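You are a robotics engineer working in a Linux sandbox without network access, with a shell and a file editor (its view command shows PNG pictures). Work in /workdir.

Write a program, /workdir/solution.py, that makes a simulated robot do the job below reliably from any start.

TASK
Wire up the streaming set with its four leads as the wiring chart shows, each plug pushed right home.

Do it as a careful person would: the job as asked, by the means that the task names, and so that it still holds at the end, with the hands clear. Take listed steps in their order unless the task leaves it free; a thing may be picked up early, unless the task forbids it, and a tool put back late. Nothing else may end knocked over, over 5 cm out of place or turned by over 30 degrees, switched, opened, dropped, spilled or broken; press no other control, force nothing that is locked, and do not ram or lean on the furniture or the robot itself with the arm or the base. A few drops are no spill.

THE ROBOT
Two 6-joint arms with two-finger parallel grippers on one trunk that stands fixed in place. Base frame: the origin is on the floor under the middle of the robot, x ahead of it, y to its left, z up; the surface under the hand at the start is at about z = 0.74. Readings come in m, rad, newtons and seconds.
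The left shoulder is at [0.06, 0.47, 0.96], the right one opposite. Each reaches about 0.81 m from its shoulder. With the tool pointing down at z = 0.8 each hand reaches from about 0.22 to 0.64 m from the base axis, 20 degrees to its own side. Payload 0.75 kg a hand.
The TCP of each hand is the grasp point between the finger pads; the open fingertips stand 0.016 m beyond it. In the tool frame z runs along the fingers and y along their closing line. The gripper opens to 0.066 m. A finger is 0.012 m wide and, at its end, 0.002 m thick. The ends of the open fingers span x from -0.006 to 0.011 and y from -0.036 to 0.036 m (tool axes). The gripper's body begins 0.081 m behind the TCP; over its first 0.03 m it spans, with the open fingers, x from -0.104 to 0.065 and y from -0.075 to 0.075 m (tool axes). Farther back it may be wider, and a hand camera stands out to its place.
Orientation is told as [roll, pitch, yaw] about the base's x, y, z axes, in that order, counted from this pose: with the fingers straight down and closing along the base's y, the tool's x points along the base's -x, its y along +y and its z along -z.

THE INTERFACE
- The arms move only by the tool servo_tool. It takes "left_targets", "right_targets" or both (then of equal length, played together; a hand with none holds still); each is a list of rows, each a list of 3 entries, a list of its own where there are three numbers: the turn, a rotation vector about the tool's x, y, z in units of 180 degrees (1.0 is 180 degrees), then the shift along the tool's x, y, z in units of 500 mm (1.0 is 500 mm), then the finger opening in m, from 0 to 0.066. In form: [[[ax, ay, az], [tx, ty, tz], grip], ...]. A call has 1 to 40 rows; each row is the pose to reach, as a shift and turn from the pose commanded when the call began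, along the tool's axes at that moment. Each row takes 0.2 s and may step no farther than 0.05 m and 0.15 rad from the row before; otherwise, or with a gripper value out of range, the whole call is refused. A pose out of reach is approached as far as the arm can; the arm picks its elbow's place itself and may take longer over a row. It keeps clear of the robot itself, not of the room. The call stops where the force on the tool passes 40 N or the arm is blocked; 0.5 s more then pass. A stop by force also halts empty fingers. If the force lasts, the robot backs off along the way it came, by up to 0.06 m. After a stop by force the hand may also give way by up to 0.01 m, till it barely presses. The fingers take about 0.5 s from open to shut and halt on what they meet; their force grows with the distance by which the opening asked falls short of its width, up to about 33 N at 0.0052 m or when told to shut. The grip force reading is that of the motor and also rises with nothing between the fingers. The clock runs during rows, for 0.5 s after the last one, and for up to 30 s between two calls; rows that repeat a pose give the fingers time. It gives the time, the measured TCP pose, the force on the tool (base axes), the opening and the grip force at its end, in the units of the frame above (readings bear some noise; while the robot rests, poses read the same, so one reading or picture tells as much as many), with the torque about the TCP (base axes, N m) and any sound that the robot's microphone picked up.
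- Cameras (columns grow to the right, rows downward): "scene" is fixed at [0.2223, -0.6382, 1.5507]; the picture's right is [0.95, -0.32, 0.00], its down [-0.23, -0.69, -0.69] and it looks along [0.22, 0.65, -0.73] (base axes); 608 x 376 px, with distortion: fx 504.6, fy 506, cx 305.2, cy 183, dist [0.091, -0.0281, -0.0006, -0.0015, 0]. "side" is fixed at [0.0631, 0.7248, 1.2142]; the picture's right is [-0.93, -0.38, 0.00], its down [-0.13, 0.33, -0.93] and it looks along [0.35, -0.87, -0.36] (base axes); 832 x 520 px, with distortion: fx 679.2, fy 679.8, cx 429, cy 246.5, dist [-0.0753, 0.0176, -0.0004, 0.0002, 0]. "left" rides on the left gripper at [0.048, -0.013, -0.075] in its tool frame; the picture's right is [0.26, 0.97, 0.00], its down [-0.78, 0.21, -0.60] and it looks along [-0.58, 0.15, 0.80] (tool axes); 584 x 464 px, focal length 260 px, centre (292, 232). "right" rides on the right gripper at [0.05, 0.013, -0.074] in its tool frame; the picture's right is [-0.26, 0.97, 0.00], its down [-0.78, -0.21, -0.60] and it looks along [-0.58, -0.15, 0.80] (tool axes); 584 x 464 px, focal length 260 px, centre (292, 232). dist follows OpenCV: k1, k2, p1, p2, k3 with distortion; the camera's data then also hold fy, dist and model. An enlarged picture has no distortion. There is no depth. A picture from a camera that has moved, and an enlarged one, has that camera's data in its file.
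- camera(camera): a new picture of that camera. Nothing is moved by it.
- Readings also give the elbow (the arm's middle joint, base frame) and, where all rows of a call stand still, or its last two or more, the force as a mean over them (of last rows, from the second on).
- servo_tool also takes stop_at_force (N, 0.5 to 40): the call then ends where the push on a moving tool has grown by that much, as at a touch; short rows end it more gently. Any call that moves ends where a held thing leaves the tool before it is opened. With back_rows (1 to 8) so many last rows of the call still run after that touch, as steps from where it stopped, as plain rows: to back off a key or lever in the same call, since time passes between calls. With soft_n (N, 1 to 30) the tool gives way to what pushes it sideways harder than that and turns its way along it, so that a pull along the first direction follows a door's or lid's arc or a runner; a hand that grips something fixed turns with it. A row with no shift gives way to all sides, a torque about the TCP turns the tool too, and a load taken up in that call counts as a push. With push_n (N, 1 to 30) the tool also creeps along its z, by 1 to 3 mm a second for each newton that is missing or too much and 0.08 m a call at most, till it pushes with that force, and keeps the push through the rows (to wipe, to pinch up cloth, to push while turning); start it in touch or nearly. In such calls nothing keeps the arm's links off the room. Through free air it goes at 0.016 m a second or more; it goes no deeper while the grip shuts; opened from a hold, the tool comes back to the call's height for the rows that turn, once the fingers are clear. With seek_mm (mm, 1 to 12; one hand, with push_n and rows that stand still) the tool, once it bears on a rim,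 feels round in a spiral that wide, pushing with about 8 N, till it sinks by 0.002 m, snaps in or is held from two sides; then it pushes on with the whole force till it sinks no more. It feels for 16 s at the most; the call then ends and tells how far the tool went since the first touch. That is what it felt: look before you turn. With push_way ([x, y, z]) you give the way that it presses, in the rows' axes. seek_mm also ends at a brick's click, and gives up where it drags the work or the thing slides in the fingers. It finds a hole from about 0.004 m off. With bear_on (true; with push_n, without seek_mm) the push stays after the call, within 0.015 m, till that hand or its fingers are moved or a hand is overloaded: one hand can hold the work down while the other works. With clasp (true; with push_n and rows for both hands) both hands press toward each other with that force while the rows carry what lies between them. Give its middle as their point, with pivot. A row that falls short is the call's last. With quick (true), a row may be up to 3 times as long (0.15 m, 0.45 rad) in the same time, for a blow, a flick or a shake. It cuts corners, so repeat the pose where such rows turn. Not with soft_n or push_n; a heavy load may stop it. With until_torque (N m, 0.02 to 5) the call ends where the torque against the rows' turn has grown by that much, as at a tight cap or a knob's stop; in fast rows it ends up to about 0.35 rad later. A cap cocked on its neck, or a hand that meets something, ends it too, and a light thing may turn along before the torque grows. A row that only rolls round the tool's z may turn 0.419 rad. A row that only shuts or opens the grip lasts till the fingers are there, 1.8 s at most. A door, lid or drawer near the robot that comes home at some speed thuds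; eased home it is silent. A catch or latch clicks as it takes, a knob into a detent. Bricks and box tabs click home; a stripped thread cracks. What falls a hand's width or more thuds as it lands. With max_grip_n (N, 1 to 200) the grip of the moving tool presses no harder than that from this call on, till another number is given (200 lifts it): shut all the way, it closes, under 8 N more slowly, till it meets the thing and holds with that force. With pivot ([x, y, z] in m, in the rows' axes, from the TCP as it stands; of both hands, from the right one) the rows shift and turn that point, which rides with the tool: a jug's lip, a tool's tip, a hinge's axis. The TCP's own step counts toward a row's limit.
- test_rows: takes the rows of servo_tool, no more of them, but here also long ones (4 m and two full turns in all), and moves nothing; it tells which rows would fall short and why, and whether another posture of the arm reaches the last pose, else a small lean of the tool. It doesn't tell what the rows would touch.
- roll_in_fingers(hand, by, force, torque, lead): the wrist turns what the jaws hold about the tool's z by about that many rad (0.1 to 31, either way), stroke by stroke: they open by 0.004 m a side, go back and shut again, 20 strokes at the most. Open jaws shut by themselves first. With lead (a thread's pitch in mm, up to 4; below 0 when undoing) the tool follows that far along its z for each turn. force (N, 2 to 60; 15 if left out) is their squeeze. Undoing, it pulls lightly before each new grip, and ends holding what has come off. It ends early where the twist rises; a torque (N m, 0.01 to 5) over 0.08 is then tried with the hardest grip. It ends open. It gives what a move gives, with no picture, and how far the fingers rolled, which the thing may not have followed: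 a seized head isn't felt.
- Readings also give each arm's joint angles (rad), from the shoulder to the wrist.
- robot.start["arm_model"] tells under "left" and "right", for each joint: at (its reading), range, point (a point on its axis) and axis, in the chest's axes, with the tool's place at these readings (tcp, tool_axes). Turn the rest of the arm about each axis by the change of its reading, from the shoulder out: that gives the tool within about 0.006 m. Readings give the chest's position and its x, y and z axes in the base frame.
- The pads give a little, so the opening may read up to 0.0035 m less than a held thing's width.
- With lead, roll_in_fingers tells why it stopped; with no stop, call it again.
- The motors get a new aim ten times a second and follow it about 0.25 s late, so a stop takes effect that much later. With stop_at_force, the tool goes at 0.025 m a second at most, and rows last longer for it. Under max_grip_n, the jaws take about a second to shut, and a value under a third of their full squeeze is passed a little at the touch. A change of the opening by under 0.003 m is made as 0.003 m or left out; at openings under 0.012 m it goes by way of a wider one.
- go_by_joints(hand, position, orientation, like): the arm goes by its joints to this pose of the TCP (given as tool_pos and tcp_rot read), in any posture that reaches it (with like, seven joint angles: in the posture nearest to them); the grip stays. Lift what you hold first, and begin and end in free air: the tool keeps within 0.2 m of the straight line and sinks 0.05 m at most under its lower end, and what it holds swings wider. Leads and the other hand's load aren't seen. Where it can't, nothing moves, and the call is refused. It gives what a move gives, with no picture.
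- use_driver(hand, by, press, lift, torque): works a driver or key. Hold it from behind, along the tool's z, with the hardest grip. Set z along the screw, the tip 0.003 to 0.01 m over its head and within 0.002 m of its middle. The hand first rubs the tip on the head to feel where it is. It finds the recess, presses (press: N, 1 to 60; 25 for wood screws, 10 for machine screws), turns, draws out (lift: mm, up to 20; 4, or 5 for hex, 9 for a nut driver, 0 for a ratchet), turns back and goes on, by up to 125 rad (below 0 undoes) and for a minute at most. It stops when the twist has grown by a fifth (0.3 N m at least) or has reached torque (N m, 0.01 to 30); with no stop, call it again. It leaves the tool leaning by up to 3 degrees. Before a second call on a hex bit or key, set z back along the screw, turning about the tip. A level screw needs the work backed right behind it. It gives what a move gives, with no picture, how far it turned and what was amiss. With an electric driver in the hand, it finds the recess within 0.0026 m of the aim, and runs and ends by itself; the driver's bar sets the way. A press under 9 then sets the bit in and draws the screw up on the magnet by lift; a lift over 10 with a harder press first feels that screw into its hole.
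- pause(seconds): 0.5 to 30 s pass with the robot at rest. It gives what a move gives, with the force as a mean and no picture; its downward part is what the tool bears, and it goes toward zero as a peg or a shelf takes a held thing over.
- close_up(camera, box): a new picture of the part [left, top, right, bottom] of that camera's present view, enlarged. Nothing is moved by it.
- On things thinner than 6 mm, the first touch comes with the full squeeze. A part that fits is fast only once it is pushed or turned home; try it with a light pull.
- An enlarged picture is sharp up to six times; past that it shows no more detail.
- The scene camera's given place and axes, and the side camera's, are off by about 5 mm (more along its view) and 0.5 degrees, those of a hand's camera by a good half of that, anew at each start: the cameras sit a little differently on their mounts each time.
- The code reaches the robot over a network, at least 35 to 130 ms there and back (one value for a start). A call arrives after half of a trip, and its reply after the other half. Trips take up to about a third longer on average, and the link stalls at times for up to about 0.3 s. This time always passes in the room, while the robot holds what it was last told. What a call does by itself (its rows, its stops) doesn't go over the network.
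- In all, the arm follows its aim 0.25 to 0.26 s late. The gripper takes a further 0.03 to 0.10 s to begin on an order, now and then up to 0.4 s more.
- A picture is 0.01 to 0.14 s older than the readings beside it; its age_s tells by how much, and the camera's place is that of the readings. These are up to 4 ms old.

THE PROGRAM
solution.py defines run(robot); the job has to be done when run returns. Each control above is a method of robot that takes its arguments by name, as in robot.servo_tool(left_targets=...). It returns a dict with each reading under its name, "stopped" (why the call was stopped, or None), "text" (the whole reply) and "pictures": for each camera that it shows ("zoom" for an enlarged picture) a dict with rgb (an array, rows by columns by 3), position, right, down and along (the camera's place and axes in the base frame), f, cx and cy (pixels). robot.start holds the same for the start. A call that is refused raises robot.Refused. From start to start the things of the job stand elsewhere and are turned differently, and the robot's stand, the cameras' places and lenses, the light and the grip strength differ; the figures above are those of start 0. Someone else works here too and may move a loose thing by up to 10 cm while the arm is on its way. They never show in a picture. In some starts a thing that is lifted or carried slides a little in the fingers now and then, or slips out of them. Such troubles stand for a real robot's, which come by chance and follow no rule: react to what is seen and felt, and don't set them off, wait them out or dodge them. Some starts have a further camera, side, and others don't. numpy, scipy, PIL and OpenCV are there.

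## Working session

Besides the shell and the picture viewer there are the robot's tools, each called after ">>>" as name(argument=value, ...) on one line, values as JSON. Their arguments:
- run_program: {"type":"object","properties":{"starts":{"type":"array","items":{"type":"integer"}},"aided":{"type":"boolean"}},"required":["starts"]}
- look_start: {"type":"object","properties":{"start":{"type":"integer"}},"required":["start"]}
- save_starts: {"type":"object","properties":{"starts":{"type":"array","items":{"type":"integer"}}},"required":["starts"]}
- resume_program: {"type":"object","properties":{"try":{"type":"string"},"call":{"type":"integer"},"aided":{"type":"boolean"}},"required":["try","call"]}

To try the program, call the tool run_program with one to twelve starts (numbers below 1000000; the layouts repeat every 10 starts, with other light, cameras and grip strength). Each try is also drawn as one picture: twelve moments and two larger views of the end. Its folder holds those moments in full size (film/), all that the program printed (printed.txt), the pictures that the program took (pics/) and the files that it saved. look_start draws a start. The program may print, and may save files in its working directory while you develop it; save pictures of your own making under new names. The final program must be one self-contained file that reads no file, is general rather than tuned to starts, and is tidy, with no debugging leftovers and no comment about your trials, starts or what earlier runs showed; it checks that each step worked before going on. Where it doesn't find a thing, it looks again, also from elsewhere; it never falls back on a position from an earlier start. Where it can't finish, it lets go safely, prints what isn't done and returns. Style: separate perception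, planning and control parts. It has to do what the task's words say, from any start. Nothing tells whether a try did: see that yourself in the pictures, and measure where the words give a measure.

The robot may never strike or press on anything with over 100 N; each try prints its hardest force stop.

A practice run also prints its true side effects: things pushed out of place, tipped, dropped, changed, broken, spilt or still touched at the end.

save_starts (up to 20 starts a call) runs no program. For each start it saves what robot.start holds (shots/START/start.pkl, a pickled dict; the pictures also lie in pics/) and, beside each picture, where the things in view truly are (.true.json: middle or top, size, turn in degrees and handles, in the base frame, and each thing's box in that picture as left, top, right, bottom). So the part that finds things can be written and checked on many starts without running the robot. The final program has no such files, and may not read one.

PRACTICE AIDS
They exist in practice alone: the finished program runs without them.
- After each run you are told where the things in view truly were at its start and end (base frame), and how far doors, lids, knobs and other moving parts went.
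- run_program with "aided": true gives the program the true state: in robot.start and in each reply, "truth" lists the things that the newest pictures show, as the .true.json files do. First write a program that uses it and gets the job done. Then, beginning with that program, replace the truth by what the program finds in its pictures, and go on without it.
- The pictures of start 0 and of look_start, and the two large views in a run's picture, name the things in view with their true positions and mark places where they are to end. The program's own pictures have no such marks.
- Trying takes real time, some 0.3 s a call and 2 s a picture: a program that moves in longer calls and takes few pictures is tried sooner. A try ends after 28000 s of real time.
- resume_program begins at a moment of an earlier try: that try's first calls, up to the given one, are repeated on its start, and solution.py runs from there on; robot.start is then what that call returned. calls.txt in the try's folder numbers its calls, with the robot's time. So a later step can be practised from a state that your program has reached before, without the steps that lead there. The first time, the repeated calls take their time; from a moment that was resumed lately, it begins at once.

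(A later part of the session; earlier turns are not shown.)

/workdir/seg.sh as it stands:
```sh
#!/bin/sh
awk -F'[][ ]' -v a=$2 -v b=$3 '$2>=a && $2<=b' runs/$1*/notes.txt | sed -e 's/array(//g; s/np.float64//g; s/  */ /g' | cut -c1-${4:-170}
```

>>> run_program(starts=[150,151,152,153,154,155,156,157,158,159])

```text
start 150: the program ran to its end; ended at 331 s after 367 calls; force stops 0; side effects: none; picture: runs/032_start150/film.png
truly, at the start (base frame, m): video lead middle [0.271, 0.126, 0.743]; video plug middle [0.389, 0.165, 0.745], turned -85.0 degrees; video plug middle [0.394, 0.109, 0.745], turned -85.0 degrees; network lead middle [0.326, 0.031, 0.743]; network plug middle [0.452, 0.03, 0.746], turned -104.0 degrees; network plug middle [0.438, -0.025, 0.746], turned -104.0 degrees; sound lead middle [0.303, -0.119, 0.745]; sound plug middle [0.408, -0.071, 0.745], turned -84.0 degrees; sound plug middle [0.436, -0.112, 0.745], turned -79.0 degrees; usb lead middle [0.299, -0.157, 0.743]; usb plug middle [0.424, -0.178, 0.745], turned -108.0 degrees; usb plug middle [0.396, -0.226, 0.745], turned -110.0 degrees; worn stick module middle [0.405, -0.39, 0.757], turned -90.0 degrees; game cartridge middle [0.325, 0.365, 0.748], turned -6.0 degrees; portable drive middle [0.455, 0.365, 0.748], turned 5.0 degrees; new stick module middle [0.439, -0.52, 0.775], turned -89.0 degrees
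truly, at the end (base frame, m): video lead middle [0.363, 0.074, 0.765]; video plug middle [0.478, 0.135, 0.787], turned -90.0 degrees; video plug middle [0.479, 0.016, 0.787], turned -90.0 degrees; network lead middle [0.379, -0.039, 0.768]; network plug middle [0.482, 0.085, 0.787], turned -89.0 degrees; network plug middle [0.482, -0.16, 0.787], turned -90.0 degrees; sound lead middle [0.368, -0.149, 0.767]; sound plug middle [0.483, -0.062, 0.787], turned -90.0 degrees; sound plug middle [0.483, -0.238, 0.787], turned -90.0 degrees; usb lead middle [0.363, -0.157, 0.765]; usb plug middle [0.48, -0.1, 0.787], turned -90.0 degrees; usb plug middle [0.479, -0.2, 0.787], turned -90.0 degrees; game cartridge middle [0.325, 0.365, 0.748], turned -6.0 degrees; worn stick module middle [0.405, -0.39, 0.757], turned -90.0 degrees; portable drive middle [0.455, 0.365, 0.748], turned 5.0 degrees; brown postal box right front ear middle [0.288, 0.469, 0.741], turned to -0.0 degrees (shut 90.0, open 0.0)
truly, parts that move: brown postal box right front ear turns from 90 (shut) to 0 (open) degrees: -0 at the start, -0 to -0 on the way, -0 at the end; brown postal box right side turns from 90 (shut) to 0 (open) degrees: 0 at the start, 0 to 0 on the way, 0 at the end
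All eight plugs are home.

start 151: the program ran to its end; ended at 488 s after 480 calls; force stops 0; side effects: none; picture: runs/032_start151/film.png
truly, at the start (base frame, m): video lead middle [0.27, 0.019, 0.743]; video plug middle [0.379, 0.077, 0.745], turned -75.0 degrees; video plug middle [0.394, 0.023, 0.745], turned -75.0 degrees; network lead middle [0.268, -0.067, 0.743]; network plug middle [0.387, -0.027, 0.746], turned -84.0 degrees; network plug middle [0.393, -0.083, 0.746], turned -84.0 degrees; sound lead middle [0.326, -0.29, 0.743]; sound plug middle [0.408, -0.194, 0.745], turned -53.0 degrees; sound plug middle [0.442, -0.239, 0.745], turned -53.0 degrees; usb lead middle [0.326, -0.406, 0.743]; usb plug middle [0.427, -0.336, 0.745], turned -68.0 degrees; usb plug middle [0.448, -0.388, 0.745], turned -68.0 degrees; game cartridge middle [0.325, 0.265, 0.748], turned -6.0 degrees; portable drive middle [0.455, 0.265, 0.748], turned 5.0 degrees; worn stick module middle [0.405, -0.49, 0.757], turned -90.0 degrees; brown postal box right front ear middle [0.288, 0.37, 0.741], turned to -0.0 degrees (shut 90.0, open 0.0)
truly, at the end (base frame, m): video lead middle [0.363, -0.024, 0.766]; video plug middle [0.478, 0.036, 0.787], turned -91.0 degrees; video plug middle [0.478, -0.084, 0.787], turned -90.0 degrees; network lead middle [0.379, -0.137, 0.766]; network plug middle [0.482, -0.015, 0.787], turned -91.0 degrees; network plug middle [0.483, -0.26, 0.787], turned -90.0 degrees; sound lead middle [0.369, -0.248, 0.764]; sound plug middle [0.483, -0.162, 0.787], turned -90.0 degrees; sound plug middle [0.482, -0.338, 0.787], turned -90.0 degrees; usb lead middle [0.373, -0.263, 0.768]; usb plug middle [0.48,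 -0.3, 0.787], turned -90.0 degrees; usb plug middle [0.479, -0.2, 0.788], turned -90.0 degrees; brown postal box right front ear middle [0.288, 0.37, 0.741], turned to -0.0 degrees (shut 90.0, open 0.0); game cartridge middle [0.325, 0.265, 0.748], turned -6.0 degrees; brown postal box right side middle [0.378, 0.369, 0.741], turned to 0.0 degrees (shut 90.0, open 0.0); portable drive middle [0.455, 0.265, 0.748], turned 5.0 degrees
truly, parts that move: brown postal box right front ear turns from 90 (shut) to 0 (open) degrees: -0 at the start, -0 to -0 on the way, -0 at the end; brown postal box right side turns from 90 (shut) to 0 (open) degrees: 0 at the start, 0 to 0 on the way, 0 at the end; brown postal box right back ear turns from 90 (shut) to 0 (open) degrees: 0 at the start, 0 to 0 on the way, 0 at the end; brown postal box front wall turns from 90 (shut) to 0 (open) degrees: -0 at the start, -0 to -0 on the way, -0 at the end
Setback: the right hand was stopped on its way.
Setback: the right hand was stopped on its way.
All eight plugs are home.

start 152: the program ran to its end; ended at 436 s after 458 calls; force stops 0; side effects: none; picture: runs/032_start152/film.png
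truly, at the start (base frame, m): video lead middle [0.314, 0.286, 0.743]; video plug middle [0.436, 0.305, 0.745], turned -94.0 degrees; video plug middle [0.432, 0.25, 0.745], turned -94.0 degrees; network lead middle [0.294, 0.12, 0.743]; network plug middle [0.419, 0.113, 0.746], turned -106.0 degrees; network plug middle [0.404, 0.059, 0.746], turned -106.0 degrees; sound lead middle [0.269, -0.06, 0.743]; sound plug middle [0.39, -0.024, 0.745], turned -87.0 degrees; sound plug middle [0.394, -0.08, 0.745], turned -87.0 degrees; usb lead middle [0.269, -0.182, 0.743]; usb plug middle [0.385, -0.14, 0.745], turned -83.0 degrees; usb plug middle [0.392, -0.195, 0.745], turned -83.0 degrees; worn stick module middle [0.405, -0.34, 0.757], turned -90.0 degrees; game cartridge middle [0.325, 0.415, 0.748], turned -6.0 degrees; portable drive middle [0.455, 0.415, 0.748], turned 5.0 degrees; new stick module middle [0.439, -0.47, 0.775], turned -89.0 degrees
truly, at the end (base frame, m): video lead middle [0.362, 0.125, 0.768]; video plug middle [0.478, 0.185, 0.788], turned -90.0 degrees; video plug middle [0.478, 0.066, 0.788], turned -91.0 degrees; network lead middle [0.379, 0.012, 0.767]; network plug middle [0.482, 0.135, 0.787], turned -91.0 degrees; network plug middle [0.482, -0.11, 0.787], turned -90.0 degrees; sound lead middle [0.369, -0.1, 0.765]; sound plug middle [0.483, -0.012, 0.787], turned -90.0 degrees; sound plug middle [0.482, -0.188, 0.787], turned -90.0 degrees; usb lead middle [0.363, -0.102, 0.764]; usb plug middle [0.479, -0.05, 0.787], turned -90.0 degrees; usb plug middle [0.479, -0.15, 0.787], turned -90.0 degrees; worn stick module middle [0.405, -0.34, 0.757], turned -90.0 degrees; game cartridge middle [0.325, 0.415, 0.748], turned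 -6.0 degrees; new stick module middle [0.439, -0.47, 0.775], turned -89.0 degrees; gamepad faceplate middle [0.445, -0.49, 0.776], turned -90.0 degrees
truly, parts that move: brown postal box right front ear turns from 90 (shut) to 0 (open) degrees: -0 at the start, -0 to -0 on the way, -0 at the end; brown postal box right side turns from 90 (shut) to 0 (open) degrees: 0 at the start, 0 to 0 on the way, 0 at the end; brown postal box right back ear turns from 90 (shut) to 0 (open) degrees: 0 at the start, 0 to 0 on the way, 0 at the end
All eight plugs are home.

start 153: the program ran to its end; ended at 408 s after 420 calls; force stops 1, the hardest at 40 N; side effects: none; picture: runs/032_start153/film.png
truly, at the start (base frame, m): video lead middle [0.285, 0.107, 0.743]; video plug middle [0.403, 0.141, 0.745], turned -87.0 degrees; video plug middle [0.406, 0.085, 0.745], turned -87.0 degrees; network lead middle [0.287, 0.008, 0.743]; network plug middle [0.408, 0.032, 0.746], turned -87.0 degrees; network plug middle [0.411, -0.022, 0.746], turned -96.0 degrees; sound lead middle [0.29, -0.088, 0.743]; sound plug middle [0.413, -0.074, 0.745], turned -94.0 degrees; sound plug middle [0.411, -0.13, 0.745], turned -98.0 degrees; usb lead middle [0.317, -0.221, 0.743]; usb plug middle [0.438, -0.246, 0.745], turned -115.0 degrees; usb plug middle [0.415, -0.297, 0.745], turned -115.0 degrees; worn stick module middle [0.405, -0.39, 0.757], turned -90.0 degrees; game cartridge middle [0.325, 0.365, 0.748], turned -6.0 degrees
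truly, at the end (base frame, m): video lead middle [0.363, 0.075, 0.767]; video plug middle [0.478, 0.135, 0.788], turned -90.0 degrees; video plug middle [0.478, 0.016, 0.787], turned -90.0 degrees; network lead middle [0.379, -0.039, 0.767]; network plug middle [0.482, 0.085, 0.787], turned -90.0 degrees; network plug middle [0.482, -0.16, 0.787], turned -90.0 degrees; sound lead middle [0.369, -0.149, 0.766]; sound plug middle [0.483, -0.062, 0.787], turned -90.0 degrees; sound plug middle [0.483, -0.238, 0.787], turned -90.0 degrees; usb lead middle [0.371, -0.154, 0.767]; usb plug middle [0.479, -0.2, 0.787], turned -91.0 degrees; usb plug middle [0.479, -0.1, 0.787], turned -90.0 degrees; game cartridge middle [0.325, 0.365, 0.748], turned -6.0 degrees; worn stick module middle [0.405, -0.39, 0.757], turned -90.0 degrees; brown postal box right front ear middle [0.288, 0.469, 0.741], turned to -0.0 degrees (shut 90.0, open 0.0); portable drive middle [0.455, 0.365, 0.748], turned 5.0 degrees
truly, parts that move: brown postal box right side turns from 90 (shut) to 0 (open) degrees: 0 at the start, 0 to 0 on the way, 0 at the end; brown postal box right back ear turns from 90 (shut) to 0 (open) degrees: 0 at the start, 0 to 0 on the way, 0 at the end; brown postal box front wall turns from 90 (shut) to 0 (open) degrees: -0 at the start, -0 to -0 on the way, -0 at the end; brown postal box wall top turns from 90 (shut) to 0 (open) degrees: -0 at the start, -0 to -0 on the way, -0 at the end; brown postal box right front ear turns from 90 (shut) to 0 (open) degrees: -0 at the start, -0 to -0 on the way, -0 at the end
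All eight plugs are home.

start 154: the program ran to its end; ended at 414 s after 419 calls; force stops 0; side effects: none; picture: runs/032_start154/film.png
truly, at the start (base frame, m): video lead middle [0.281, 0.234, 0.743]; video plug middle [0.404, 0.222, 0.745], turned -109.0 degrees; video plug middle [0.386, 0.169, 0.745], turned -109.0 degrees; network lead middle [0.281, -0.017, 0.743]; network plug middle [0.402, 0.017, 0.746], turned -87.0 degrees; network plug middle [0.405, -0.039, 0.746], turned -87.0 degrees; sound lead middle [0.308, -0.094, 0.743]; sound plug middle [0.443, -0.076, 0.745], turned -92.0 degrees; sound plug middle [0.417, -0.118, 0.745], turned -82.0 degrees; usb lead middle [0.296, -0.154, 0.743]; usb plug middle [0.408, -0.169, 0.745], turned -115.0 degrees; usb plug middle [0.407, -0.223, 0.745], turned -111.0 degrees; worn stick module middle [0.405, -0.39, 0.757], turned -90.0 degrees; new stick module middle [0.439, -0.52, 0.775], turned -89.0 degrees; game cartridge middle [0.325, 0.365, 0.748], turned -6.0 degrees; gamepad faceplate middle [0.445, -0.54, 0.776], turned -90.0 degrees
truly, at the end (base frame, m): video lead middle [0.363, 0.075, 0.765]; video plug middle [0.478, 0.135, 0.787], turned -91.0 degrees; video plug middle [0.479, 0.016, 0.787], turned -90.0 degrees; network lead middle [0.379, -0.038, 0.767]; network plug middle [0.483, 0.085, 0.787], turned -90.0 degrees; network plug middle [0.482, -0.16, 0.788], turned -90.0 degrees; sound lead middle [0.369, -0.15, 0.766]; sound plug middle [0.483, -0.062, 0.787], turned -90.0 degrees; sound plug middle [0.483, -0.238, 0.787], turned -90.0 degrees; usb lead middle [0.363, -0.156, 0.764]; usb plug middle [0.479, -0.1, 0.787], turned -90.0 degrees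; usb plug middle [0.479, -0.2, 0.787], turned -89.0 degrees; game cartridge middle [0.325, 0.365, 0.748], turned -6.0 degrees; worn stick module middle [0.405, -0.39, 0.757], turned -90.0 degrees; portable drive middle [0.455, 0.365, 0.748], turned 5.0 degrees; new stick module middle [0.439, -0.52, 0.775], turned -89.0 degrees
truly, parts that move: brown postal box right front ear turns from 90 (shut) to 0 (open) degrees: -0 at the start, -0 to -0 on the way, -0 at the end; brown postal box right side turns from 90 (shut) to 0 (open) degrees: 0 at the start, 0 to 0 on the way, 0 at the end; brown postal box right back ear turns from 90 (shut) to 0 (open) degrees: 0 at the start, 0 to 0 on the way, 0 at the end
All eight plugs are home.

start 155: the program ran to its end; ended at 330 s after 358 calls; force stops 0; side effects: none; picture: runs/032_start155/film.png
truly, at the start (base frame, m): video lead middle [0.324, 0.169, 0.743]; video plug middle [0.434, 0.226, 0.745], turned -75.0 degrees; video plug middle [0.448, 0.172, 0.745], turned -75.0 degrees; network lead middle [0.288, 0.027, 0.743]; network plug middle [0.403, 0.078, 0.746], turned -79.0 degrees; network plug middle [0.414, 0.023, 0.746], turned -79.0 degrees; sound lead middle [0.301, -0.195, 0.743]; sound plug middle [0.4, -0.117, 0.745], turned -64.0 degrees; sound plug middle [0.424, -0.167, 0.745], turned -64.0 degrees; usb lead middle [0.299, -0.311, 0.743]; usb plug middle [0.407, -0.251, 0.745], turned -74.0 degrees; usb plug middle [0.422, -0.305, 0.745], turned -74.0 degrees; game cartridge middle [0.325, 0.365, 0.748], turned -6.0 degrees; portable drive middle [0.455, 0.365, 0.748], turned 5.0 degrees; worn stick module middle [0.405, -0.39, 0.757], turned -90.0 degrees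; brown postal box right front ear middle [0.288, 0.469, 0.741], turned to -0.0 degrees (shut 90.0, open 0.0)
truly, at the end (base frame, m): video lead middle [0.362, 0.074, 0.765]; video plug middle [0.478, 0.135, 0.787], turned -90.0 degrees; video plug middle [0.478, 0.016, 0.787], turned -90.0 degrees; network lead middle [0.379, -0.038, 0.767]; network plug middle [0.482, 0.085, 0.787], turned -90.0 degrees; network plug middle [0.482, -0.16, 0.787], turned -90.0 degrees; sound lead middle [0.369, -0.149, 0.765]; sound plug middle [0.483, -0.062, 0.787], turned -90.0 degrees; sound plug middle [0.483, -0.238, 0.787], turned -90.0 degrees; usb lead middle [0.363, -0.149, 0.765]; usb plug middle [0.479, -0.1, 0.787], turned -90.0 degrees; usb plug middle [0.479, -0.2, 0.787], turned -90.0 degrees; game cartridge middle [0.325, 0.365, 0.748], turned -6.0 degrees; worn stick module middle [0.405, -0.39, 0.757], turned -90.0 degrees; portable drive middle [0.455, 0.365, 0.748], turned 5.0 degrees; brown postal box right front ear middle [0.288, 0.469, 0.741], turned to -0.0 degrees (shut 90.0, open 0.0)
truly, parts that move: brown postal box right front ear turns from 90 (shut) to 0 (open) degrees: -0 at the start, -0 to -0 on the way, -0 at the end; brown postal box right side turns from 90 (shut) to 0 (open) degrees: 0 at the start, 0 to 0 on the way, 0 at the end; brown postal box right back ear turns from 90 (shut) to 0 (open) degrees: 0 at the start, 0 to 0 on the way, 0 at the end
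All eight plugs are home.

start 156: the program ran to its end; ended at 384 s after 412 calls; force stops 0; side effects: none; picture: runs/032_start156/film.png
truly, at the start (base frame, m): video lead middle [0.287, 0.177, 0.743]; video plug middle [0.404, 0.218, 0.745], turned -83.0 degrees; video plug middle [0.41, 0.163, 0.745], turned -83.0 degrees; network lead middle [0.279, 0.017, 0.743]; network plug middle [0.403, 0.037, 0.746], turned -94.0 degrees; network plug middle [0.399, -0.019, 0.746], turned -94.0 degrees; sound lead middle [0.311, -0.121, 0.743]; sound plug middle [0.427, -0.073, 0.745], turned -83.0 degrees; sound plug middle [0.438, -0.129, 0.745], turned -81.0 degrees; usb lead middle [0.259, -0.155, 0.743]; usb plug middle [0.376, -0.194, 0.745], turned -117.0 degrees; usb plug middle [0.348, -0.24, 0.745], turned -121.0 degrees; game cartridge middle [0.325, 0.365, 0.748], turned -6.0 degrees; portable drive middle [0.455, 0.365, 0.748], turned 5.0 degrees; worn stick module middle [0.405, -0.39, 0.757], turned -90.0 degrees; brown postal box right front ear middle [0.288, 0.469, 0.741], turned to -0.0 degrees (shut 90.0, open 0.0)
truly, at the end (base frame, m): video lead middle [0.363, 0.076, 0.767]; video plug middle [0.478, 0.136, 0.788], turned -92.0 degrees; video plug middle [0.478, 0.016, 0.787], turned -90.0 degrees; network lead middle [0.379, -0.038, 0.769]; network plug middle [0.482, 0.085, 0.787], turned -90.0 degrees; network plug middle [0.482, -0.16, 0.787], turned -90.0 degrees; sound lead middle [0.369, -0.149, 0.768]; sound plug middle [0.483, -0.062, 0.787], turned -90.0 degrees; sound plug middle [0.483, -0.238, 0.787], turned -90.0 degrees; usb lead middle [0.363, -0.149, 0.765]; usb plug middle [0.479, -0.1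, 0.787], turned -90.0 degrees; usb plug middle [0.479, -0.2, 0.788], turned -90.0 degrees; game cartridge middle [0.325, 0.365, 0.748], turned -6.0 degrees; worn stick module middle [0.405, -0.39, 0.757], turned -90.0 degrees; portable drive middle [0.455, 0.365, 0.748], turned 5.0 degrees; brown postal box right front ear middle [0.288, 0.469, 0.741], turned to -0.0 degrees (shut 90.0, open 0.0)
truly, parts that move: brown postal box right front ear turns from 90 (shut) to 0 (open) degrees: -0 at the start, -0 to -0 on the way, -0 at the end; brown postal box right side turns from 90 (shut) to 0 (open) degrees: 0 at the start, 0 to 0 on the way, 0 at the end; brown postal box right back ear turns from 90 (shut) to 0 (open) degrees: 0 at the start, 0 to 0 on the way, 0 at the end
All eight plugs are home.

start 157: the program ran to its end; ended at 365 s after 375 calls; force stops 0; side effects: none; picture: runs/032_start157/film.png
truly, at the start (base frame, m): video lead middle [0.3, 0.189, 0.743]; video plug middle [0.423, 0.205, 0.745], turned -96.0 degrees; video plug middle [0.417, 0.149, 0.745], turned -96.0 degrees; network lead middle [0.272, -0.042, 0.743]; network plug middle [0.359, 0.048, 0.746], turned -57.0 degrees; network plug middle [0.39, 0.001, 0.746], turned -57.0 degrees; sound lead middle [0.318, -0.152, 0.743]; sound plug middle [0.422, -0.082, 0.745], turned -69.0 degrees; sound plug middle [0.442, -0.135, 0.745], turned -69.0 degrees; usb lead middle [0.304, -0.295, 0.743]; usb plug middle [0.412, -0.234, 0.745], turned -74.0 degrees; usb plug middle [0.428, -0.288, 0.745], turned -74.0 degrees; game cartridge middle [0.325, 0.365, 0.748], turned -6.0 degrees; portable drive middle [0.455, 0.365, 0.748], turned 5.0 degrees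; brown postal box right front ear middle [0.288, 0.47, 0.741], turned to -0.0 degrees (shut 90.0, open 0.0); brown postal box right side middle [0.378, 0.469, 0.741], turned to 0.0 degrees (shut 90.0, open 0.0)
truly, at the end (base frame, m): video lead middle [0.362, 0.075, 0.766]; video plug middle [0.478, 0.135, 0.788], turned -90.0 degrees; video plug middle [0.478, 0.016, 0.787], turned -90.0 degrees; network lead middle [0.379, -0.038, 0.768]; network plug middle [0.482, 0.085, 0.787], turned -90.0 degrees; network plug middle [0.482, -0.16, 0.788], turned -90.0 degrees; sound lead middle [0.369, -0.147, 0.765]; sound plug middle [0.483, -0.062, 0.787], turned -90.0 degrees; sound plug middle [0.483, -0.238, 0.787], turned -90.0 degrees; usb lead middle [0.373, -0.161, 0.767]; usb plug middle [0.48, -0.2, 0.787], turned -90.0 degrees; usb plug middle [0.48, -0.1, 0.787], turned -90.0 degrees; game cartridge middle [0.325, 0.365, 0.748], turned -6.0 degrees; worn stick module middle [0.405, -0.39, 0.757], turned -90.0 degrees; portable drive middle [0.455, 0.365, 0.748], turned 5.0 degrees; brown postal box right front ear middle [0.288, 0.47, 0.741], turned to -0.0 degrees (shut 90.0, open 0.0)
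truly, parts that move: brown postal box right front ear turns from 90 (shut) to 0 (open) degrees: -0 at the start, -0 to -0 on the way, -0 at the end; brown postal box right side turns from 90 (shut) to 0 (open) degrees: 0 at the start, 0 to 0 on the way, 0 at the end; brown postal box right back ear turns from 90 (shut) to 0 (open) degrees: 0 at the start, 0 to 0 on the way, 0 at the end
All eight plugs are home.

start 158: the program ran to its end; ended at 356 s after 377 calls; force stops 0; side effects: none; picture: runs/032_start158/film.png
truly, at the start (base frame, m): video lead middle [0.303, 0.165, 0.743]; video plug middle [0.424, 0.193, 0.745], turned -90.0 degrees; video plug middle [0.424, 0.137, 0.745], turned -90.0 degrees; network lead middle [0.301, 0.045, 0.743]; network plug middle [0.415, 0.097, 0.746], turned -78.0 degrees; network plug middle [0.427, 0.042, 0.746], turned -79.0 degrees; sound lead middle [0.276, -0.033, 0.745]; sound plug middle [0.401, -0.065, 0.745], turned 82.0 degrees; sound plug middle [0.364, -0.098, 0.746], turned 44.0 degrees; usb lead middle [0.296, -0.202, 0.743]; usb plug middle [0.42, -0.197, 0.745], turned -101.0 degrees; usb plug middle [0.409, -0.252, 0.745], turned -101.0 degrees; game cartridge middle [0.325, 0.365, 0.748], turned -6.0 degrees; portable drive middle [0.455, 0.365, 0.748], turned 5.0 degrees; worn stick module middle [0.405, -0.39, 0.757], turned -90.0 degrees
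truly, at the end (base frame, m): video lead middle [0.362, 0.075, 0.766]; video plug middle [0.478, 0.135, 0.788], turned -90.0 degrees; video plug middle [0.478, 0.017, 0.787], turned -91.0 degrees; network lead middle [0.379, -0.039, 0.769]; network plug middle [0.482, 0.085, 0.787], turned -90.0 degrees; network plug middle [0.482, -0.16, 0.788], turned -90.0 degrees; sound lead middle [0.384, -0.151, 0.77]; sound plug middle [0.483, -0.062, 0.787], turned 91.0 degrees; sound plug middle [0.483, -0.238, 0.787], turned 90.0 degrees; usb lead middle [0.363, -0.14, 0.766]; usb plug middle [0.479, -0.1, 0.787], turned -90.0 degrees; usb plug middle [0.479, -0.2, 0.788], turned -90.0 degrees; game cartridge middle [0.325, 0.365, 0.748], turned -6.0 degrees; worn stick module middle [0.405, -0.39, 0.757], turned -90.0 degrees; portable drive middle [0.455, 0.365, 0.748], turned 5.0 degrees; new stick module middle [0.439, -0.52, 0.775], turned -89.0 degrees
truly, parts that move: brown postal box right side turns from 90 (shut) to 0 (open) degrees: 0 at the start, 0 to 0 on the way, 0 at the end; brown postal box right back ear turns from 90 (shut) to 0 (open) degrees: 0 at the start, 0 to 0 on the way, 0 at the end
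All eight plugs are home.

start 159: the program ran to its end; ended at 352 s after 372 calls; force stops 0; side effects: none; picture: runs/032_start159/film.png
truly, at the start (base frame, m): video lead middle [0.32, 0.106, 0.744]; video plug middle [0.441, 0.159, 0.745], turned -75.0 degrees; video plug middle [0.432, 0.108, 0.745], turned -70.0 degrees; network lead middle [0.3, 0.04, 0.744]; network plug middle [0.42, 0.046, 0.746], turned -101.0 degrees; network plug middle [0.421, 0.003, 0.746], turned -96.0 degrees; sound lead middle [0.291, -0.067, 0.743]; sound plug middle [0.417, -0.06, 0.745], turned -100.0 degrees; sound plug middle [0.408, -0.116, 0.745], turned -100.0 degrees; usb lead middle [0.311, -0.223, 0.743]; usb plug middle [0.431, -0.253, 0.745], turned -117.0 degrees; usb plug middle [0.405, -0.303, 0.745], turned -117.0 degrees; game cartridge middle [0.325, 0.365, 0.748], turned -6.0 degrees; portable drive middle [0.455, 0.365, 0.748], turned 5.0 degrees; worn stick module middle [0.405, -0.39, 0.757], turned -90.0 degrees; brown postal box right front ear middle [0.288, 0.47, 0.741], turned to -0.0 degrees (shut 90.0, open 0.0)
truly, at the end (base frame, m): video lead middle [0.363, 0.073, 0.765]; video plug middle [0.478, 0.135, 0.787], turned -90.0 degrees; video plug middle [0.478, 0.016, 0.787], turned -90.0 degrees; network lead middle [0.378, -0.038, 0.769]; network plug middle [0.482, 0.085, 0.787], turned -90.0 degrees; network plug middle [0.482, -0.16, 0.787], turned -91.0 degrees; sound lead middle [0.369, -0.149, 0.765]; sound plug middle [0.483, -0.062, 0.787], turned -90.0 degrees; sound plug middle [0.483, -0.238, 0.787], turned -90.0 degrees; usb lead middle [0.371, -0.155, 0.768]; usb plug middle [0.48, -0.2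, 0.787], turned -91.0 degrees; usb plug middle [0.48, -0.1, 0.787], turned -90.0 degrees; worn stick module middle [0.405, -0.39, 0.757], turned -90.0 degrees; new stick module middle [0.439, -0.52, 0.775], turned -89.0 degrees; gamepad faceplate middle [0.445, -0.54, 0.776], turned -90.0 degrees; modular gamepad shell middle [0.429, -0.54, 0.761], turned -90.0 degrees
truly, parts that move: brown postal box right front ear turns from 90 (shut) to 0 (open) degrees: -0 at the start, -0 to -0 on the way, -0 at the end; brown postal box right side turns from 90 (shut) to 0 (open) degrees: 0 at the start, 0 to 0 on the way, 0 at the end; brown postal box right back ear turns from 90 (shut) to 0 (open) degrees: 0 at the start, 0 to 0 on the way, 0 at the end
All eight plugs are home.
```

```bash
cd /workdir; python jobs.py 032 | cut -c1-700
```

```text
032_start150 18:u(-98,-204,-20)R22/27>coUSB 58:s(-89,-47,6)R22/27>caSOUND 98:s(-61,-89,12)R22/27>coLINE 142:u(-68,-153,-27)R22/27>caUSB out11 178:n(-58,0,-15)R21/27>coNET 223:n(-44,54,-14)L21/27>csNET 267:v(-101,134,5)L23/27>caIN 303:v(-105,190,5)L23/27>csVIDEO 341:NONE 366:NONE
032_start151 18:u(-67,-214,20)R18/12>coUSB 54:s(-55,-116,37)R19/17>coLINE again 114:s(-89,-71,37)R19/17>caSOUND WD 153:!the right hand was stopped on its way. again 177:n(-103,43,6)R21/27>coNET 216:u(-45,-264,4)R18/12>caUSB 220:n(-108,98,6)R21/27>csNET 260:v(-100,149,15)R23/27>caIN 295:u(-21,-266,-0)R18/12>caUSB 307:!the right hand was stopped on its way. 328:v(-112,199,40)L23/27>csVIDEO 366:u(-22,-265,-10)R20/17>caUSB 404:NONE again 455:NONE 479:NONE
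032_start152 18:s(-107,-49,4)R22/27>caSOUND again 85:u(-109,-167,8)R22/27>caUSB 124:u(-101,-222,8)R22/27>coUSB 163:s(-88,-119,-22)R22/27>coLINE again 227:n(-91,35,-16)L21/27>MOVE[-111,-2] 246:n(-76,88,-16)L21/27>csNET 287:v(-61,225,-5)L23/27>caIN 327:v(-56,278,-4)L24/32>csVIDEO 369:n(-123,-3,-18)R21/27>coNET 374:n(-69,-50,-47)L30/27>MOVE[-87,-126] out46 393:n(-104,-131,-49)R21/27>coNET 432:NONE 457:NONE
032_start153 18:s(-84,-50,-4)R22/27>caSOUND 63:u(-56,-224,-25)R22/27>coUSB 103:!40 N WD 106:!pop 134:s(-85,-107,-8)R22/27>coLINE 138:s(-76,-114,-12)R22/27>coLINE again 201:u(-80,-274,-25)R22/27>caUSB 238:n(-85,3,-6)R21/27>coNET 278:n(-88,56,3)L21/27>csNET 318:v(-88,110,3)L23/27>caIN out33 355:v(-90,166,3)L23/27>csVIDEO 394:NONE 419:NONE
032_start154 18:s(-54,-52,-2)R22/27>caSOUND 64:u(-87,-200,-21)R22/27>coUSB 104:s(-67,-99,11)R22/27>coLINE 108:s(-41,-106,3)R22/27>coLINE again 173:u(-55,-155,-36)R22/27>caUSB 177:u(-22,-153,-17)R53/27>MOVE[-60,-137] out20 195:u(-62,-120,7)R22/27>caUSB 233:n(-91,-14,2)R21/27>coNET 277:n(-93,41,2)L21/27>csNET 316:v(-108,195,-19)L22/22>caIN 354:v(-89,247,-19)L21/17>csVIDEO 393:NONE 418:NONE
032_start155 18:s(-97,-94,26)R22/27>caSOUND 57:u(-87,-227,17)R20/17>caUSB 92:s(-66,-146,-16)R22/27>coLINE 138:u(-67,-278,-35)R22/27>coUSB 175:n(-83,48,11)R21/27>coNET 214:n(-93,103,11)L21/27>csNET 255:v(-46,197,14)L23/27>caIN 292:v(-60,251,14)L23/27>csVIDEO 332:NONE 357:NONE
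032_start156 18:s(-70,-50,7)R22/27>caSOUND again 82:u(-118,-172,-27)R22/27>caUSB 120:u(-146,-218,-31)R22/27>coUSB 160:s(-46,-111,-1)R22/27>coLINE again 224:n(-96,6,-4)R21/27>coNET 267:n(-92,61,-4)L21/27>csNET 309:v(-84,188,7)L23/27>caIN 348:v(-90,243,6)L23/27>csVIDEO 386:NONE 411:NONE
032_start157 18:s(-75,-59,21)R22/27>caSOUND 53:u(-82,-211,17)R20/17>coUSB 88:s(-50,-113,3)R22/27>coLINE again 152:u(-65,-265,16)R20/17>caUSB 190:n(-105,26,32)R21/27>coNET 230:n(-136,72,32)L21/27>csNET 273:v(-76,175,-5)L23/27>caIN 310:v(-70,229,-6)L23/27>csVIDEO 349:NONE 374:NONE
032_start158 18:u(-74,-175,-11)R22/27>caUSB 58:u(-84,-230,-11)R22/27>coUSB 98:s(-132,-72,-45)R22/27>coLINE out35 145:s(-96,-41,-9)R22/27>caSOUND 149:s(-120,-36,72)R22/27>caSOUND 191:n(-68,66,14)R21/27>coNET 237:n(-80,121,12)L21/27>csNET out9 276:v(-70,163,0)L23/27>caIN 313:v(-70,218,-0)L23/27>csVIDEO 351:NONE 376:NONE
032_start159 18:u(-63,-230,-27)R22/27>coUSB 55:s(-90,-92,-10)R22/27>coLINE 96:s(-80,-36,-10)R22/27>caSOUND 138:n(-75,28,-7)R21/27>coNET 182:u(-89,-281,-27)R22/27>caUSB 222:n(-76,71,-12)L21/27>csNET 227:v(-56,127,44)L23/27>caIN 265:v(-66,177,35)L23/27>csVIDEO 303:n(-52,83,19)L14/-0>MOVE[-61,92] 307:n(-67,85,28)L21/27>csNET 346:NONE 371:NONE
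```

```bash
cd /workdir; ./seg.sh 032_start151 126 160 200 | grep -vE "plugs|loose|locate"; echo; ./seg.sh 032_start151 296 328 200 | grep -vE "plugs|locate" | head -30
```

```text
[126 139s] go right [-51.5 -38. 13.9 1. -16.3 -0.5] err [ 0.2 -2.6 -2.8 -0.4 0.4 -0.2] F [-5.2, -3.7, 1.7] q [1.7, 0.64]
[128 139s] held 0.95 [-0.1 0.1 0.1 0.5 0.1 0.1] in set [-33.4 -40.7 -2.7 0.1 0.5 -0.2]
[129 141s] go right [-42.4 -37.9 13.7 0.4 -16.4 -0.5] err [-1.9 0.6 -0.1 0.1 0. -0.2] F [-4.8, -3.8, 1.3] q [1.66, 0.66]
[130 142s] nudge [ 6.5 -0.4 0.1] 0 tip [-5.9 0.2 0.3] [ 0.1 -0. -0.3] F [-5.6, -4.5, 0.2] pinch [0.3 0.2] -14.4
[131 142s] held 1.0 [-0.3 -0.1 0.3 -2.3 0.2 -0.3] in set [-19.2 -37.8 0.7 -2.3 0.2 -0.5]
[132 144s] nudge [ 3.3 -0.1 -0.4] 0 tip [-3.3 0.2 -0.1] [-2.3 0.3 -0.6] F [-5.2, -4.3, 0.9] pinch [0.6 0. ] -14.2
[133 145s] nudge [ 2. -0.2 0.1] 0 tip [-1.2 -0.7 0.2] [-2.3 0.4 -0.5] F [-5.3, -3.5, 1.2] pinch [-0.4 0.4] -14.2
[134 146s] nudge [ 0.7 0.5 -0.2] 0 tip [-1. -0.7 -0.3] [-2.3 0.4 -0.5] F [-5.8, -4.0, 1.0] pinch [-0.4 -0.1] -14.2
[135 147s] nudge [0.6 0.5 0.2] 0 tip [ 0.2 0.1 -0.4] [-2.3 0.4 -0.5] F [-5.4, -4.1, 2.2] pinch [ 0.3 -0.2] -14.2
[135 147s] PRESS [ 0.2 0.1 -0.4]
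[136 149s] nudge [ 1.7 -0. 0. ] 3.5 tip [ 2.3 -0.2 -0.4] [-2.5 0.6 -0.2] F [-9.1, -3.6, 0.4] pinch [-0.1 -0.1] -14.2
[137 149s] held 0.99 [ 0.4 -0. -0.4 0.1 -0.5 0. ] in set [-10.6 -38.1 -0.5 -2.4 0. -0.1]
[138 150s] nudge [ 2.8 -0. 0.2] 1.5 tip [ 5.4 -0.6 -1.2] [-2.5 -0.1 -0.2] F [-9.9, -4.2, -1.8] pinch [-0.5 -1.3] -14.5
[139 150s] held 1.0 [-0.1 -0. -0. 0.7 0.4 -0.2] in set [ -8. -38.3 -1.1 -1.9 0.2 -0.3]
[140 152s] nudge [ 2.6 -0. 0.5] 1.5 tip [ 8.5 -0.6 -1. ] [-1.7 0.1 -0.3] F [-11.8, -4.6, -2.6] pinch [-0.4 -0.9] -14.5
[141 152s] held 1.0 [-0.1 -0. -0.2 0.4 0.9 -0.2] in set [ -4.5 -38.4 -1. -1.3 1.1 -0.4]
[142 153s] nudge [3.5 0. 0.3] 1.5 tip [ 9.8 -0.9 -1.2] [-1.7 1.2 -0.6] F [-17.2, -8.8, -1.3] pinch [-0.6 -0.6] -14.4
[143 153s] held 0.98 [-0. 0. 0. 0.4 0.1 0.1] in set [ -3.4 -38.5 -0.9 -1.3 1.4 -0.4]
[144 154s] nudge [1.1 0.1 0.2] 3.5 tip [10.5 -1.1 -1.3] [-1.2 1.5 -0.3] F [-19.2, -6.4, -2.3] pinch [-1. -0.6] -14.4
[145 154s] held 0.99 [-0. 0. 0. 0.8 0.1 -0. ] in set [ -2.7 -38.7 -0.9 -0.4 1.5 -0.3]
[146 156s] nudge [0.6 0.2 0.1] 3.5 tip [11.3 -0.9 -1.1] [-0.4 1.4 -0.2] F [-23.5, -6.1, -3.1] pinch [-0.8 -0.4] -14.4
[147 156s] held 0.98 [-0.1 -0.1 -0.1 0.3 0.4 -0.2] in set [ -2. -38.9 -0.7 -0.1 1.8 -0.4]
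[148 157s] nudge [0.7 0.4 0. ] 3.5 tip [12.3 -1.3 -0.8] [-0.2 1.5 -0.3] F [-26.8, -8.4, -3.5] pinch [-1.1 -0.1] -14.3
[149 157s] held 0.98 [-1.2 -0. -0.4 -0.9 0.6 -0.2] in set [ -1.8 -39.1 -0.4 -1.1 2. -0.3]
[150 159s] nudge [ 0.2 0.5 -0. ] 3.5 tip [20. -1.4 2.6] [-0.3 0.9 -0.7] F [-29.4, -9.1, -5.7] pinch [-1.1 3. ] -13.1
[151 159s] held 0.81 [-9.1 -0.6 -7.9 -0.2 14.4 -1.9] in set [ -2.4 -39.9 -4.9 -0.5 15.3 -2.6]
[151 159s] PRESSED False False
[151 159s] WITHDRAW
[153 163s] >> ['stopped in row 7 (right hand): the held thing left the tool; the commanded pose is now the measured one']
[153 163s] PRINT Setback: the right hand was stopped on its way.
[153 163s] PUT BACK
[155 166s] grip 0.012 0.0118 0.2 [-38.7 -33.8 18.3 0.7 -26.5 1.1]
[156 167s] go right [-52.1 -34.4 45.2 0.7 -26.5 1.1] err [-0.5 -0.5 -1.4 -0.2 0.1 -0.2] F [4.2, 4.3, -2.9] q [1.79, 0.58]
[157 168s] go right [-55. -38. 55. 0. -27. 0.] err [-0.2 -0.3 0.3 0.2 -0. -0.1] F [5.8, 5.5, -2.5] q [1.8, 0.61]
[159 168s] STANDOFF capture SOUND 2.5 0.86 [-2.5 -0.1 -0.4 0.3 1.3 0.8]
[159 168s] PUSH AGAIN capture SOUND
[160 170s] go right [-44.8 -38. 48.3 0. -27. 0. ] err [ 1.1 -1.6 -1.1 -0.1 0.1 -0.2] F [-4.7, -4.3, 0.9] q [1.77, 0.6]

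[296 310s] go right [ -0.9 -266.5 63.9 0. -5. -0.2] err [-1.5 2.6 -3.6 1.5 0.6 -0.2] F [-5.8, -0.3, 0.7] q [1.78, 0.84]
[297 310s] loose u(-22,-267,-0|1.00) v(-114,202,15|0.90)
[298 312s] go right [ -37.4 -266.5 29.3 0. -12. -0.5] err [-0.4 1.1 -0. -0.2 -0.6 -0.1] F [0.6, 0.7, 2.0] q [2.07, 0.5]
[299 312s] loose u(-21,-267,-1|0.95) v(-114,202,15|0.81)
[300 312s] cords 4198
[301 314s] go right [ -30.3 -267.1 -9.8 0. -12. -0.2] err [ 2. -0.7 1.1 -0.2 -0.1 -0.2] F [-5.3, -0.8, 2.2] q [2.04, 0.42]
[303 316s] go right [ -24.1 -266.8 -29.4 0. -12. -0.2] err [-0. -0.2 -0.5 -0. -0.2 -0.2] F [-5.4, 0.7, 2.6] q [2.02, 0.37]
[304 317s] grip 0.0 0.0152 24.2 [ -24. -267.1 -29.9 0.2 -12.1 -0.4]
[305 319s] go right [ -28.2 -267.1 1.7 0.2 -12.1 -0.4] err [-0.3 0.7 0.7 0.3 0. 0.3] F [5.1, 1.0, -3.0] q [2.04, 0.45]
[305 319s] ENTER capture USB
[306 319s] held 0.92 [-1.3 0.3 -0.6 0.2 0.9 0.5] in set [ -11.3 -265.7 -9.9 0.8 1.1 0.8]
[307 322s] >> ['stopped in row 5 (right hand): the held thing left the tool; the commanded pose is now the measured one']
[307 322s] PRINT Setback: the right hand was stopped on its way.
[307 322s] PUT BACK
[309 324s] grip 0.012 0.0118 0.1 [ -35.5 -222.1 40.3 -0. -12.4 -0. ]
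[310 326s] go right [ -42. -222.1 69.6 -0. -12.4 -0. ] err [-0.7 -0.2 -1.5 -0. 0.1 -0.1] F [-0.7, -0.6, -4.3] q [2.0, 0.65]
[311 328s] go right [-130. -71.2 160. -0.1 0.5 0.7] err [-0.6 -2.2 -3. -0.4 -0.1 0.2] F [-4.4, -4.7, -1.7] q [1.69, 1.2]
[312 328s] loose v(-114,202,15|0.73)
[313 330s] go right [-130. 78.8 160. -0.1 0.5 0.7] err [-0.9 0.4 -1.7 -0.4 -0.4 0.4] F [-5.3, -8.2, -2.0] q [1.05, 1.44]
[314 330s] loose v(-113,202,39|1.00)
[315 334s] go right [-165.7 -201.5 193.6 -0.1 0.5 0.7] err [-2.9 0.1 3.1 1. 0. -0.6] F [3.7, 3.3, 1.6] q [2.02, 1.24]
[316 336s] go left [-130. 325.4 160. -0.1 0.1 -0. ] err [-0.8 0. -5. 0.6 0.6 -0.2] F [-5.4, 3.9, -0.4] q [1.66, 1.28]
[317 336s] loose v(-112,200,39|1.00)
[318 338s] go left [-130. 175.4 160. -0.1 0.1 -0. ] err [-0.9 -1.5 -1.5 0.2 0.1 -0.3] F [-5.6, 9.0, -1.9] q [1.02, 1.52]
[319 338s] loose v(-113,201,39|1.00)
[320 340s] go left [-200. 125.3 160. -0. 0.1 -0. ] err [-0.8 0.9 -0.2 0.3 -0.5 0. ] F [-3.8, 9.0, -1.8] q [0.98, 1.54]
[321 340s] loose v(-113,201,39|1.00)
[322 342s] go left [-200. 245.3 160. -0. 0.1 -0. ] err [ 2. 2. 1.5 -0.8 -0.2 0.4] F [4.5, -5.9, 1.5] q [1.6, 1.29]
[323 342s] loose v(-112,200,39|0.97)
[324 345s] go left [-200. 425.3 160. -0. 0.1 -0. ] err [-0.9 -0.8 1.5 -0.5 -0.3 0.1] F [3.5, -4.1, 1.3] q [2.11, 1.18]
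```

```bash
cd /workdir; ./seg.sh 032_start153 76 131 180 | grep -vE "plugs|loose|locate"
```

```text
[77 83s] held 1.0 [-0.2 0. 0.1 0.2 0.2 -0.1] in set [ -30.1 -177.6 -0.2 -0.1 0.3 -0.2]
[78 85s] go right [ -40.5 -176.3 11. 0.7 -27.3 1.1] err [-1.7 0.5 0.2 0.3 0.1 -0.1] F [-3.3, -2.7, 2.1] q [1.89, 0.47]
[79 86s] nudge [ 6.4 -0.4 -0.1] 0 tip [-5.4 0.1 0.1] [ 0.3 -0.1 0.1] F [-5.5, -3.3, 0.4] pinch [0.1 0. ] -15.4
[80 86s] held 0.99 [ 0.4 -0. -0.2 0.1 -0.2 0.2] in set [ -13.3 -175.8 -0.6 0.4 -0.2 0.2]
[81 88s] nudge [ 2.8 -0.2 0.4] 0 tip [-1.6 0.5 -0.3] [ 0.4 -0.3 0.3] F [-5.8, -3.3, 0.8] pinch [ 0.4 -0.5] -15.8
[82 89s] nudge [ 1. -0.4 0.2] 0 tip [-0.3 0.5 -0.4] [ 0.3 -0.2 0.2] F [-5.3, -3.3, 0.9] pinch [ 0.5 -0.5] -15.8
[82 89s] PRESS [-0.3 0.5 -0.4]
[83 90s] nudge [ 1.2 -0.2 0.1] 3.5 tip [ 1. -0.4 -0.3] [ 0.2 -0.2 0.6] F [-5.8, -2.7, -0.9] pinch [-0.7 -0.4] -15.8
[84 90s] held 0.99 [-0. 0. -0. 0.1 0.1 0.1] in set [ -7.6 -176.2 -0.3 0.3 -0.2 0.7]
[85 91s] nudge [ 1.3 -0. -0. ] 1.5 tip [ 1.2 -0.4 -0.3] [ 0.3 -0. 0.6] F [-7.5, -2.2, 0.3] pinch [-0.7 -0.3] -15.7
[86 91s] held 0.99 [ 0. -0. -0. -0. -0. 0.] in set [ -7.2 -176.2 -0.3 0.3 -0.1 0.7]
[87 93s] nudge [ 0.3 -0. -0. ] 3.5 tip [ 2.3 -0.2 -0.3] [ 0.4 -0.3 0.3] F [-10.9, -2.1, -2.7] pinch [-0.4 -0.4] -15.8
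[88 93s] held 1.0 [ 0. 0. -0.1 -0.1 0.1 0.1] in set [ -6.2 -176.1 -0.6 0.3 -0.1 0.5]
[89 94s] nudge [ 1. -0. 0.2] 3.5 tip [ 3.2 -0.2 -0.3] [ 0.1 -0. 0.9] F [-14.7, -3.4, -4.8] pinch [-0.6 -0.4] -15.8
[90 94s] held 0.99 [-0.1 0.1 -0.1 -0.1 0.3 0.3] in set [ -5.4 -176. -0.5 0.1 0.3 1.1]
[91 96s] nudge [0.8 0. 0.1] 3.5 tip [ 4.8 -0.1 0. ] [0.2 0.1 1. ] F [-16.7, -1.6, -4.3] pinch [-0.5 0.1] -15.7
[92 96s] held 0.99 [-0.1 0.1 -0.3 -0.3 0.9 0.3] in set [ -3.9 -175.8 -0.1 -0. 1. 1.4]
[93 97s] nudge [ 1.6 -0. -0. ] 1.5 tip [ 5.1 0.1 -0.4] [-0.1 1.2 1.7] F [-22.0, -5.4, -4.0] pinch [-0.6 0.1] -15.7
[94 97s] held 0.99 [ 0.1 0.1 0.2 0.9 -0.7 0.2] in set [ -3.4 -175.8 0. 0.8 0.5 1.9]
[95 99s] nudge [ 0.5 0. -0. ] 3.5 tip [8. 0.3 1.2] [0.9 0.2 1.9] F [-21.1, -2.9, -5.5] pinch [-0.5 1.3] -15.8
[96 99s] held 0.81 [-0.4 0. -1.3 -0.5 4. 0.2] in set [ -0.6 -175.7 0.2 0.5 4.1 2.1]
[97 100s] nudge [ 2.8 -0. -0.7] 1.5 tip [ 9.1 0.8 -0.1] [0.5 4.2 2.2] F [-26.7, -5.1, -4.8] pinch [-0.1 1.7] -15.5
[98 100s] held 0.65 [ -1. 0.6 6.7 1.8 -14.8 1.6] in set [ 0.2 -175. 7.5 2.4 -10.7 3.5]
[99 102s] nudge [ 2.1 -0. -3. ] 0.0 tip [8.7 1.6 8.7] [ 2.4 -10.6 3.6] F [-32.5, -7.3, 2.2] pinch [0.2 4.3] -15.4
[100 102s] held 0.7 [ 0. -0. -0.1 0.1 -0.1 -0.3] in set [ 0.6 -174.8 7.3 2.6 -10.7 3.2]
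[101 104s] nudge [ 2. -0. -2.9] 0.0 tip [10. 1.7 7.1] [ 2.5 -10.7 3.2] F [-35.5, -10.8, 6.7] pinch [0.4 2.6] -15.5
[102 104s] held 0.65 [-1.2 0.1 2.6 0.5 -7.4 0.1] in set [ 0.3 -174.7 8. 3.1 -18.1 2.9]
[103 105s] >> ['stopped in row 3 (right hand): the force on the tool passed its limit at 40 N (the readings are from after the stop); the commanded pose is now the measured one']
[103 105s] nudge [ 2. -0.2 -2.2] 0.0 tip [8.7 1. 9.7] [ 2.9 -18.1 2.6] F [-2.5, -1.4, 4.0] pinch [-0.1 2.5] -14.7
[104 105s] held 0.67 [-1.1 0. 2. -0.2 -4.4 0. ] in set [ -0.8 -175.5 8.9 2.8 -22.5 2.4]
[104 105s] PRESSED False False
[104 105s] WITHDRAW
[106 109s] >> ['heard: pop']
[106 109s] go right [ -43.6 -175.9 8.6 -2.2 -5.3 -1. ] err [-0.9 -0.5 -2.9 0.1 0.2 0.3] F [-6.0, -3.1, 0.9] q [1.58, 0.9]
[108 109s] held 0.97 [-1.9 -1. -9.2 -2.6 22.4 -2.7] in set [ -31.9 -177.3 -11.9 -2.4 22.6 -2.4]
[109 112s] go right [ -38.5 -176. 11.6 -0. -27.7 0.6] err [ 1.2 0.9 1.4 -0.2 -0.2 -0. ] F [5.1, 4.2, -2.6] q [1.86, 0.51]
[110 113s] nudge [ 4.9 -0.6 -1. ] 0 tip [-10.5 1.7 1.3] [-0.1 -0. 0.3] F [-2.4, -0.5, -1.1] pinch [1.6 1.3] -13.3
[111 113s] held 0.99 [ 0.1 -0.1 -0.1 -0.3 -0.1 -0. ] in set [ -18.9 -174.3 1. -0.3 -0.2 0.3]
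[112 114s] nudge [ 6.2 -1.2 -0.7] 0 tip [-3.6 0.8 4.5] [-0.1 -0.5 0.3] F [-4.6, -3.6, 0.3] pinch [0.7 4.3] -13.4
[113 116s] nudge [ 2.2 -0.6 -3.2] 0 tip [-1.9 0.7 3.4] [ 0. -0.5 0.2] F [-4.2, -2.6, 2.4] pinch [0.6 3.2] -13.4
[114 117s] nudge [ 1.2 -0.5 -2.4] 0 tip [-0.6 0.6 0.5] [-0.1 -0.5 0.4] F [-4.4, -2.2, 1.0] pinch [0.5 0.3] -13.4
[115 118s] nudge [ 0.3 -0.4 -0.3] 0 tip [-0.4 0.7 0.4] [-0.1 -0.5 0.4] F [-3.8, -0.6, 1.0] pinch [0.6 0.2] -13.4
[115 118s] PRESS [-0.4 0.7 0.4]
[116 119s] nudge [ 1.1 -0.3 -0.1] 3.5 tip [1.4 0.2 0.4] [-0.1 -0.6 0.6] F [-7.2, -3.4, 0.9] pinch [-0. 0.2] -13.4
[117 119s] held 0.99 [-0. 0. -0.4 -0. 1.5 0.1] in set [ -7.1 -175.6 -0.2 -0.1 0.9 0.5]
[118 121s] nudge [ 1.8 -0.1 -0. ] 1.5 tip [ 2.3 0.2 -0.5] [-0.1 0.9 0.6] F [-11.4, -4.5, 1.7] pinch [-0. -0.1] -13.4
[119 121s] held 0.99 [ 0. 0. 0. 0.1 -0.1 0. ] in set [ -6.2 -175.6 -0.3 0. 0.9 0.6]
[120 122s] nudge [ 0.9 -0. -0. ] 3.5 tip [ 2.7 0.3 -0.5] [-0. 1.1 0.8] F [-14.1, -3.6, 0.1] pinch [-0. -0.] -13.4
[121 122s] held 0.99 [ 0. 0. -0. 0. -0. 0.] in set [ -6. -175.7 -0.3 0.1 1. 0.7]
[122 124s] nudge [ 0.2 -0. -0. ] 3.5 tip [ 4.3 0.5 -0.4] [0.1 0.8 0.8] F [-14.1, -2.2, -2.8] pinch [ 0.2 -0.1] -13.5
[123 124s] held 0.99 [-0. 0. -0. 0. 0. 0.] in set [ -4.2 -175.8 -0.2 0.2 0.8 0.9]
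[124 125s] nudge [ 1.9 -0. -0. ] 1.5 tip [ 4.5 0.7 -0.4] [0.1 0.8 1.2] F [-19.1, -5.2, -2.6] pinch [ 0.2 -0.1] -13.4
[125 125s] held 0.97 [-0. 0. 0. -0.1 0. 0. ] in set [ -4. -175.6 -0.3 -0. 0.8 1.1]
[126 126s] nudge [ 0.2 -0. -0. ] 3.5 tip [ 5.1 0.4 -0.3] [0. 1. 1.] F [-19.5, -4.4, -4.1] pinch [0. 0.1] -13.4
[127 126s] held 0.97 [ 0.1 0.1 0.2 0.2 -0.8 0.3] in set [ -3.2 -175.5 0.1 0.3 0.1 1.2]
[128 128s] >> ['heard: snap']
[128 128s] nudge [ 0.8 -0. -0. ] 3.5 tip [9.1 0.3 1.4] [ 0.6 -0.1 1.2] F [-22.3, -3.6, -7.8] pinch [-0.2 1.3] -13.5
[128 128s] PRESSED True True
[130 130s] grip 0.027 0.0269 0.0 [ -18.6 -177.9 13.2 0.2 -28.3 1.8]
[131 132s] go right [ -32.8 -178.5 39.6 0.2 -28.3 1.8] err [-0.8 -2.1 -0.3 -0.3 -0. 0.7] F [4.2, 3.6, -3.7] q [1.87, 0.52]
```

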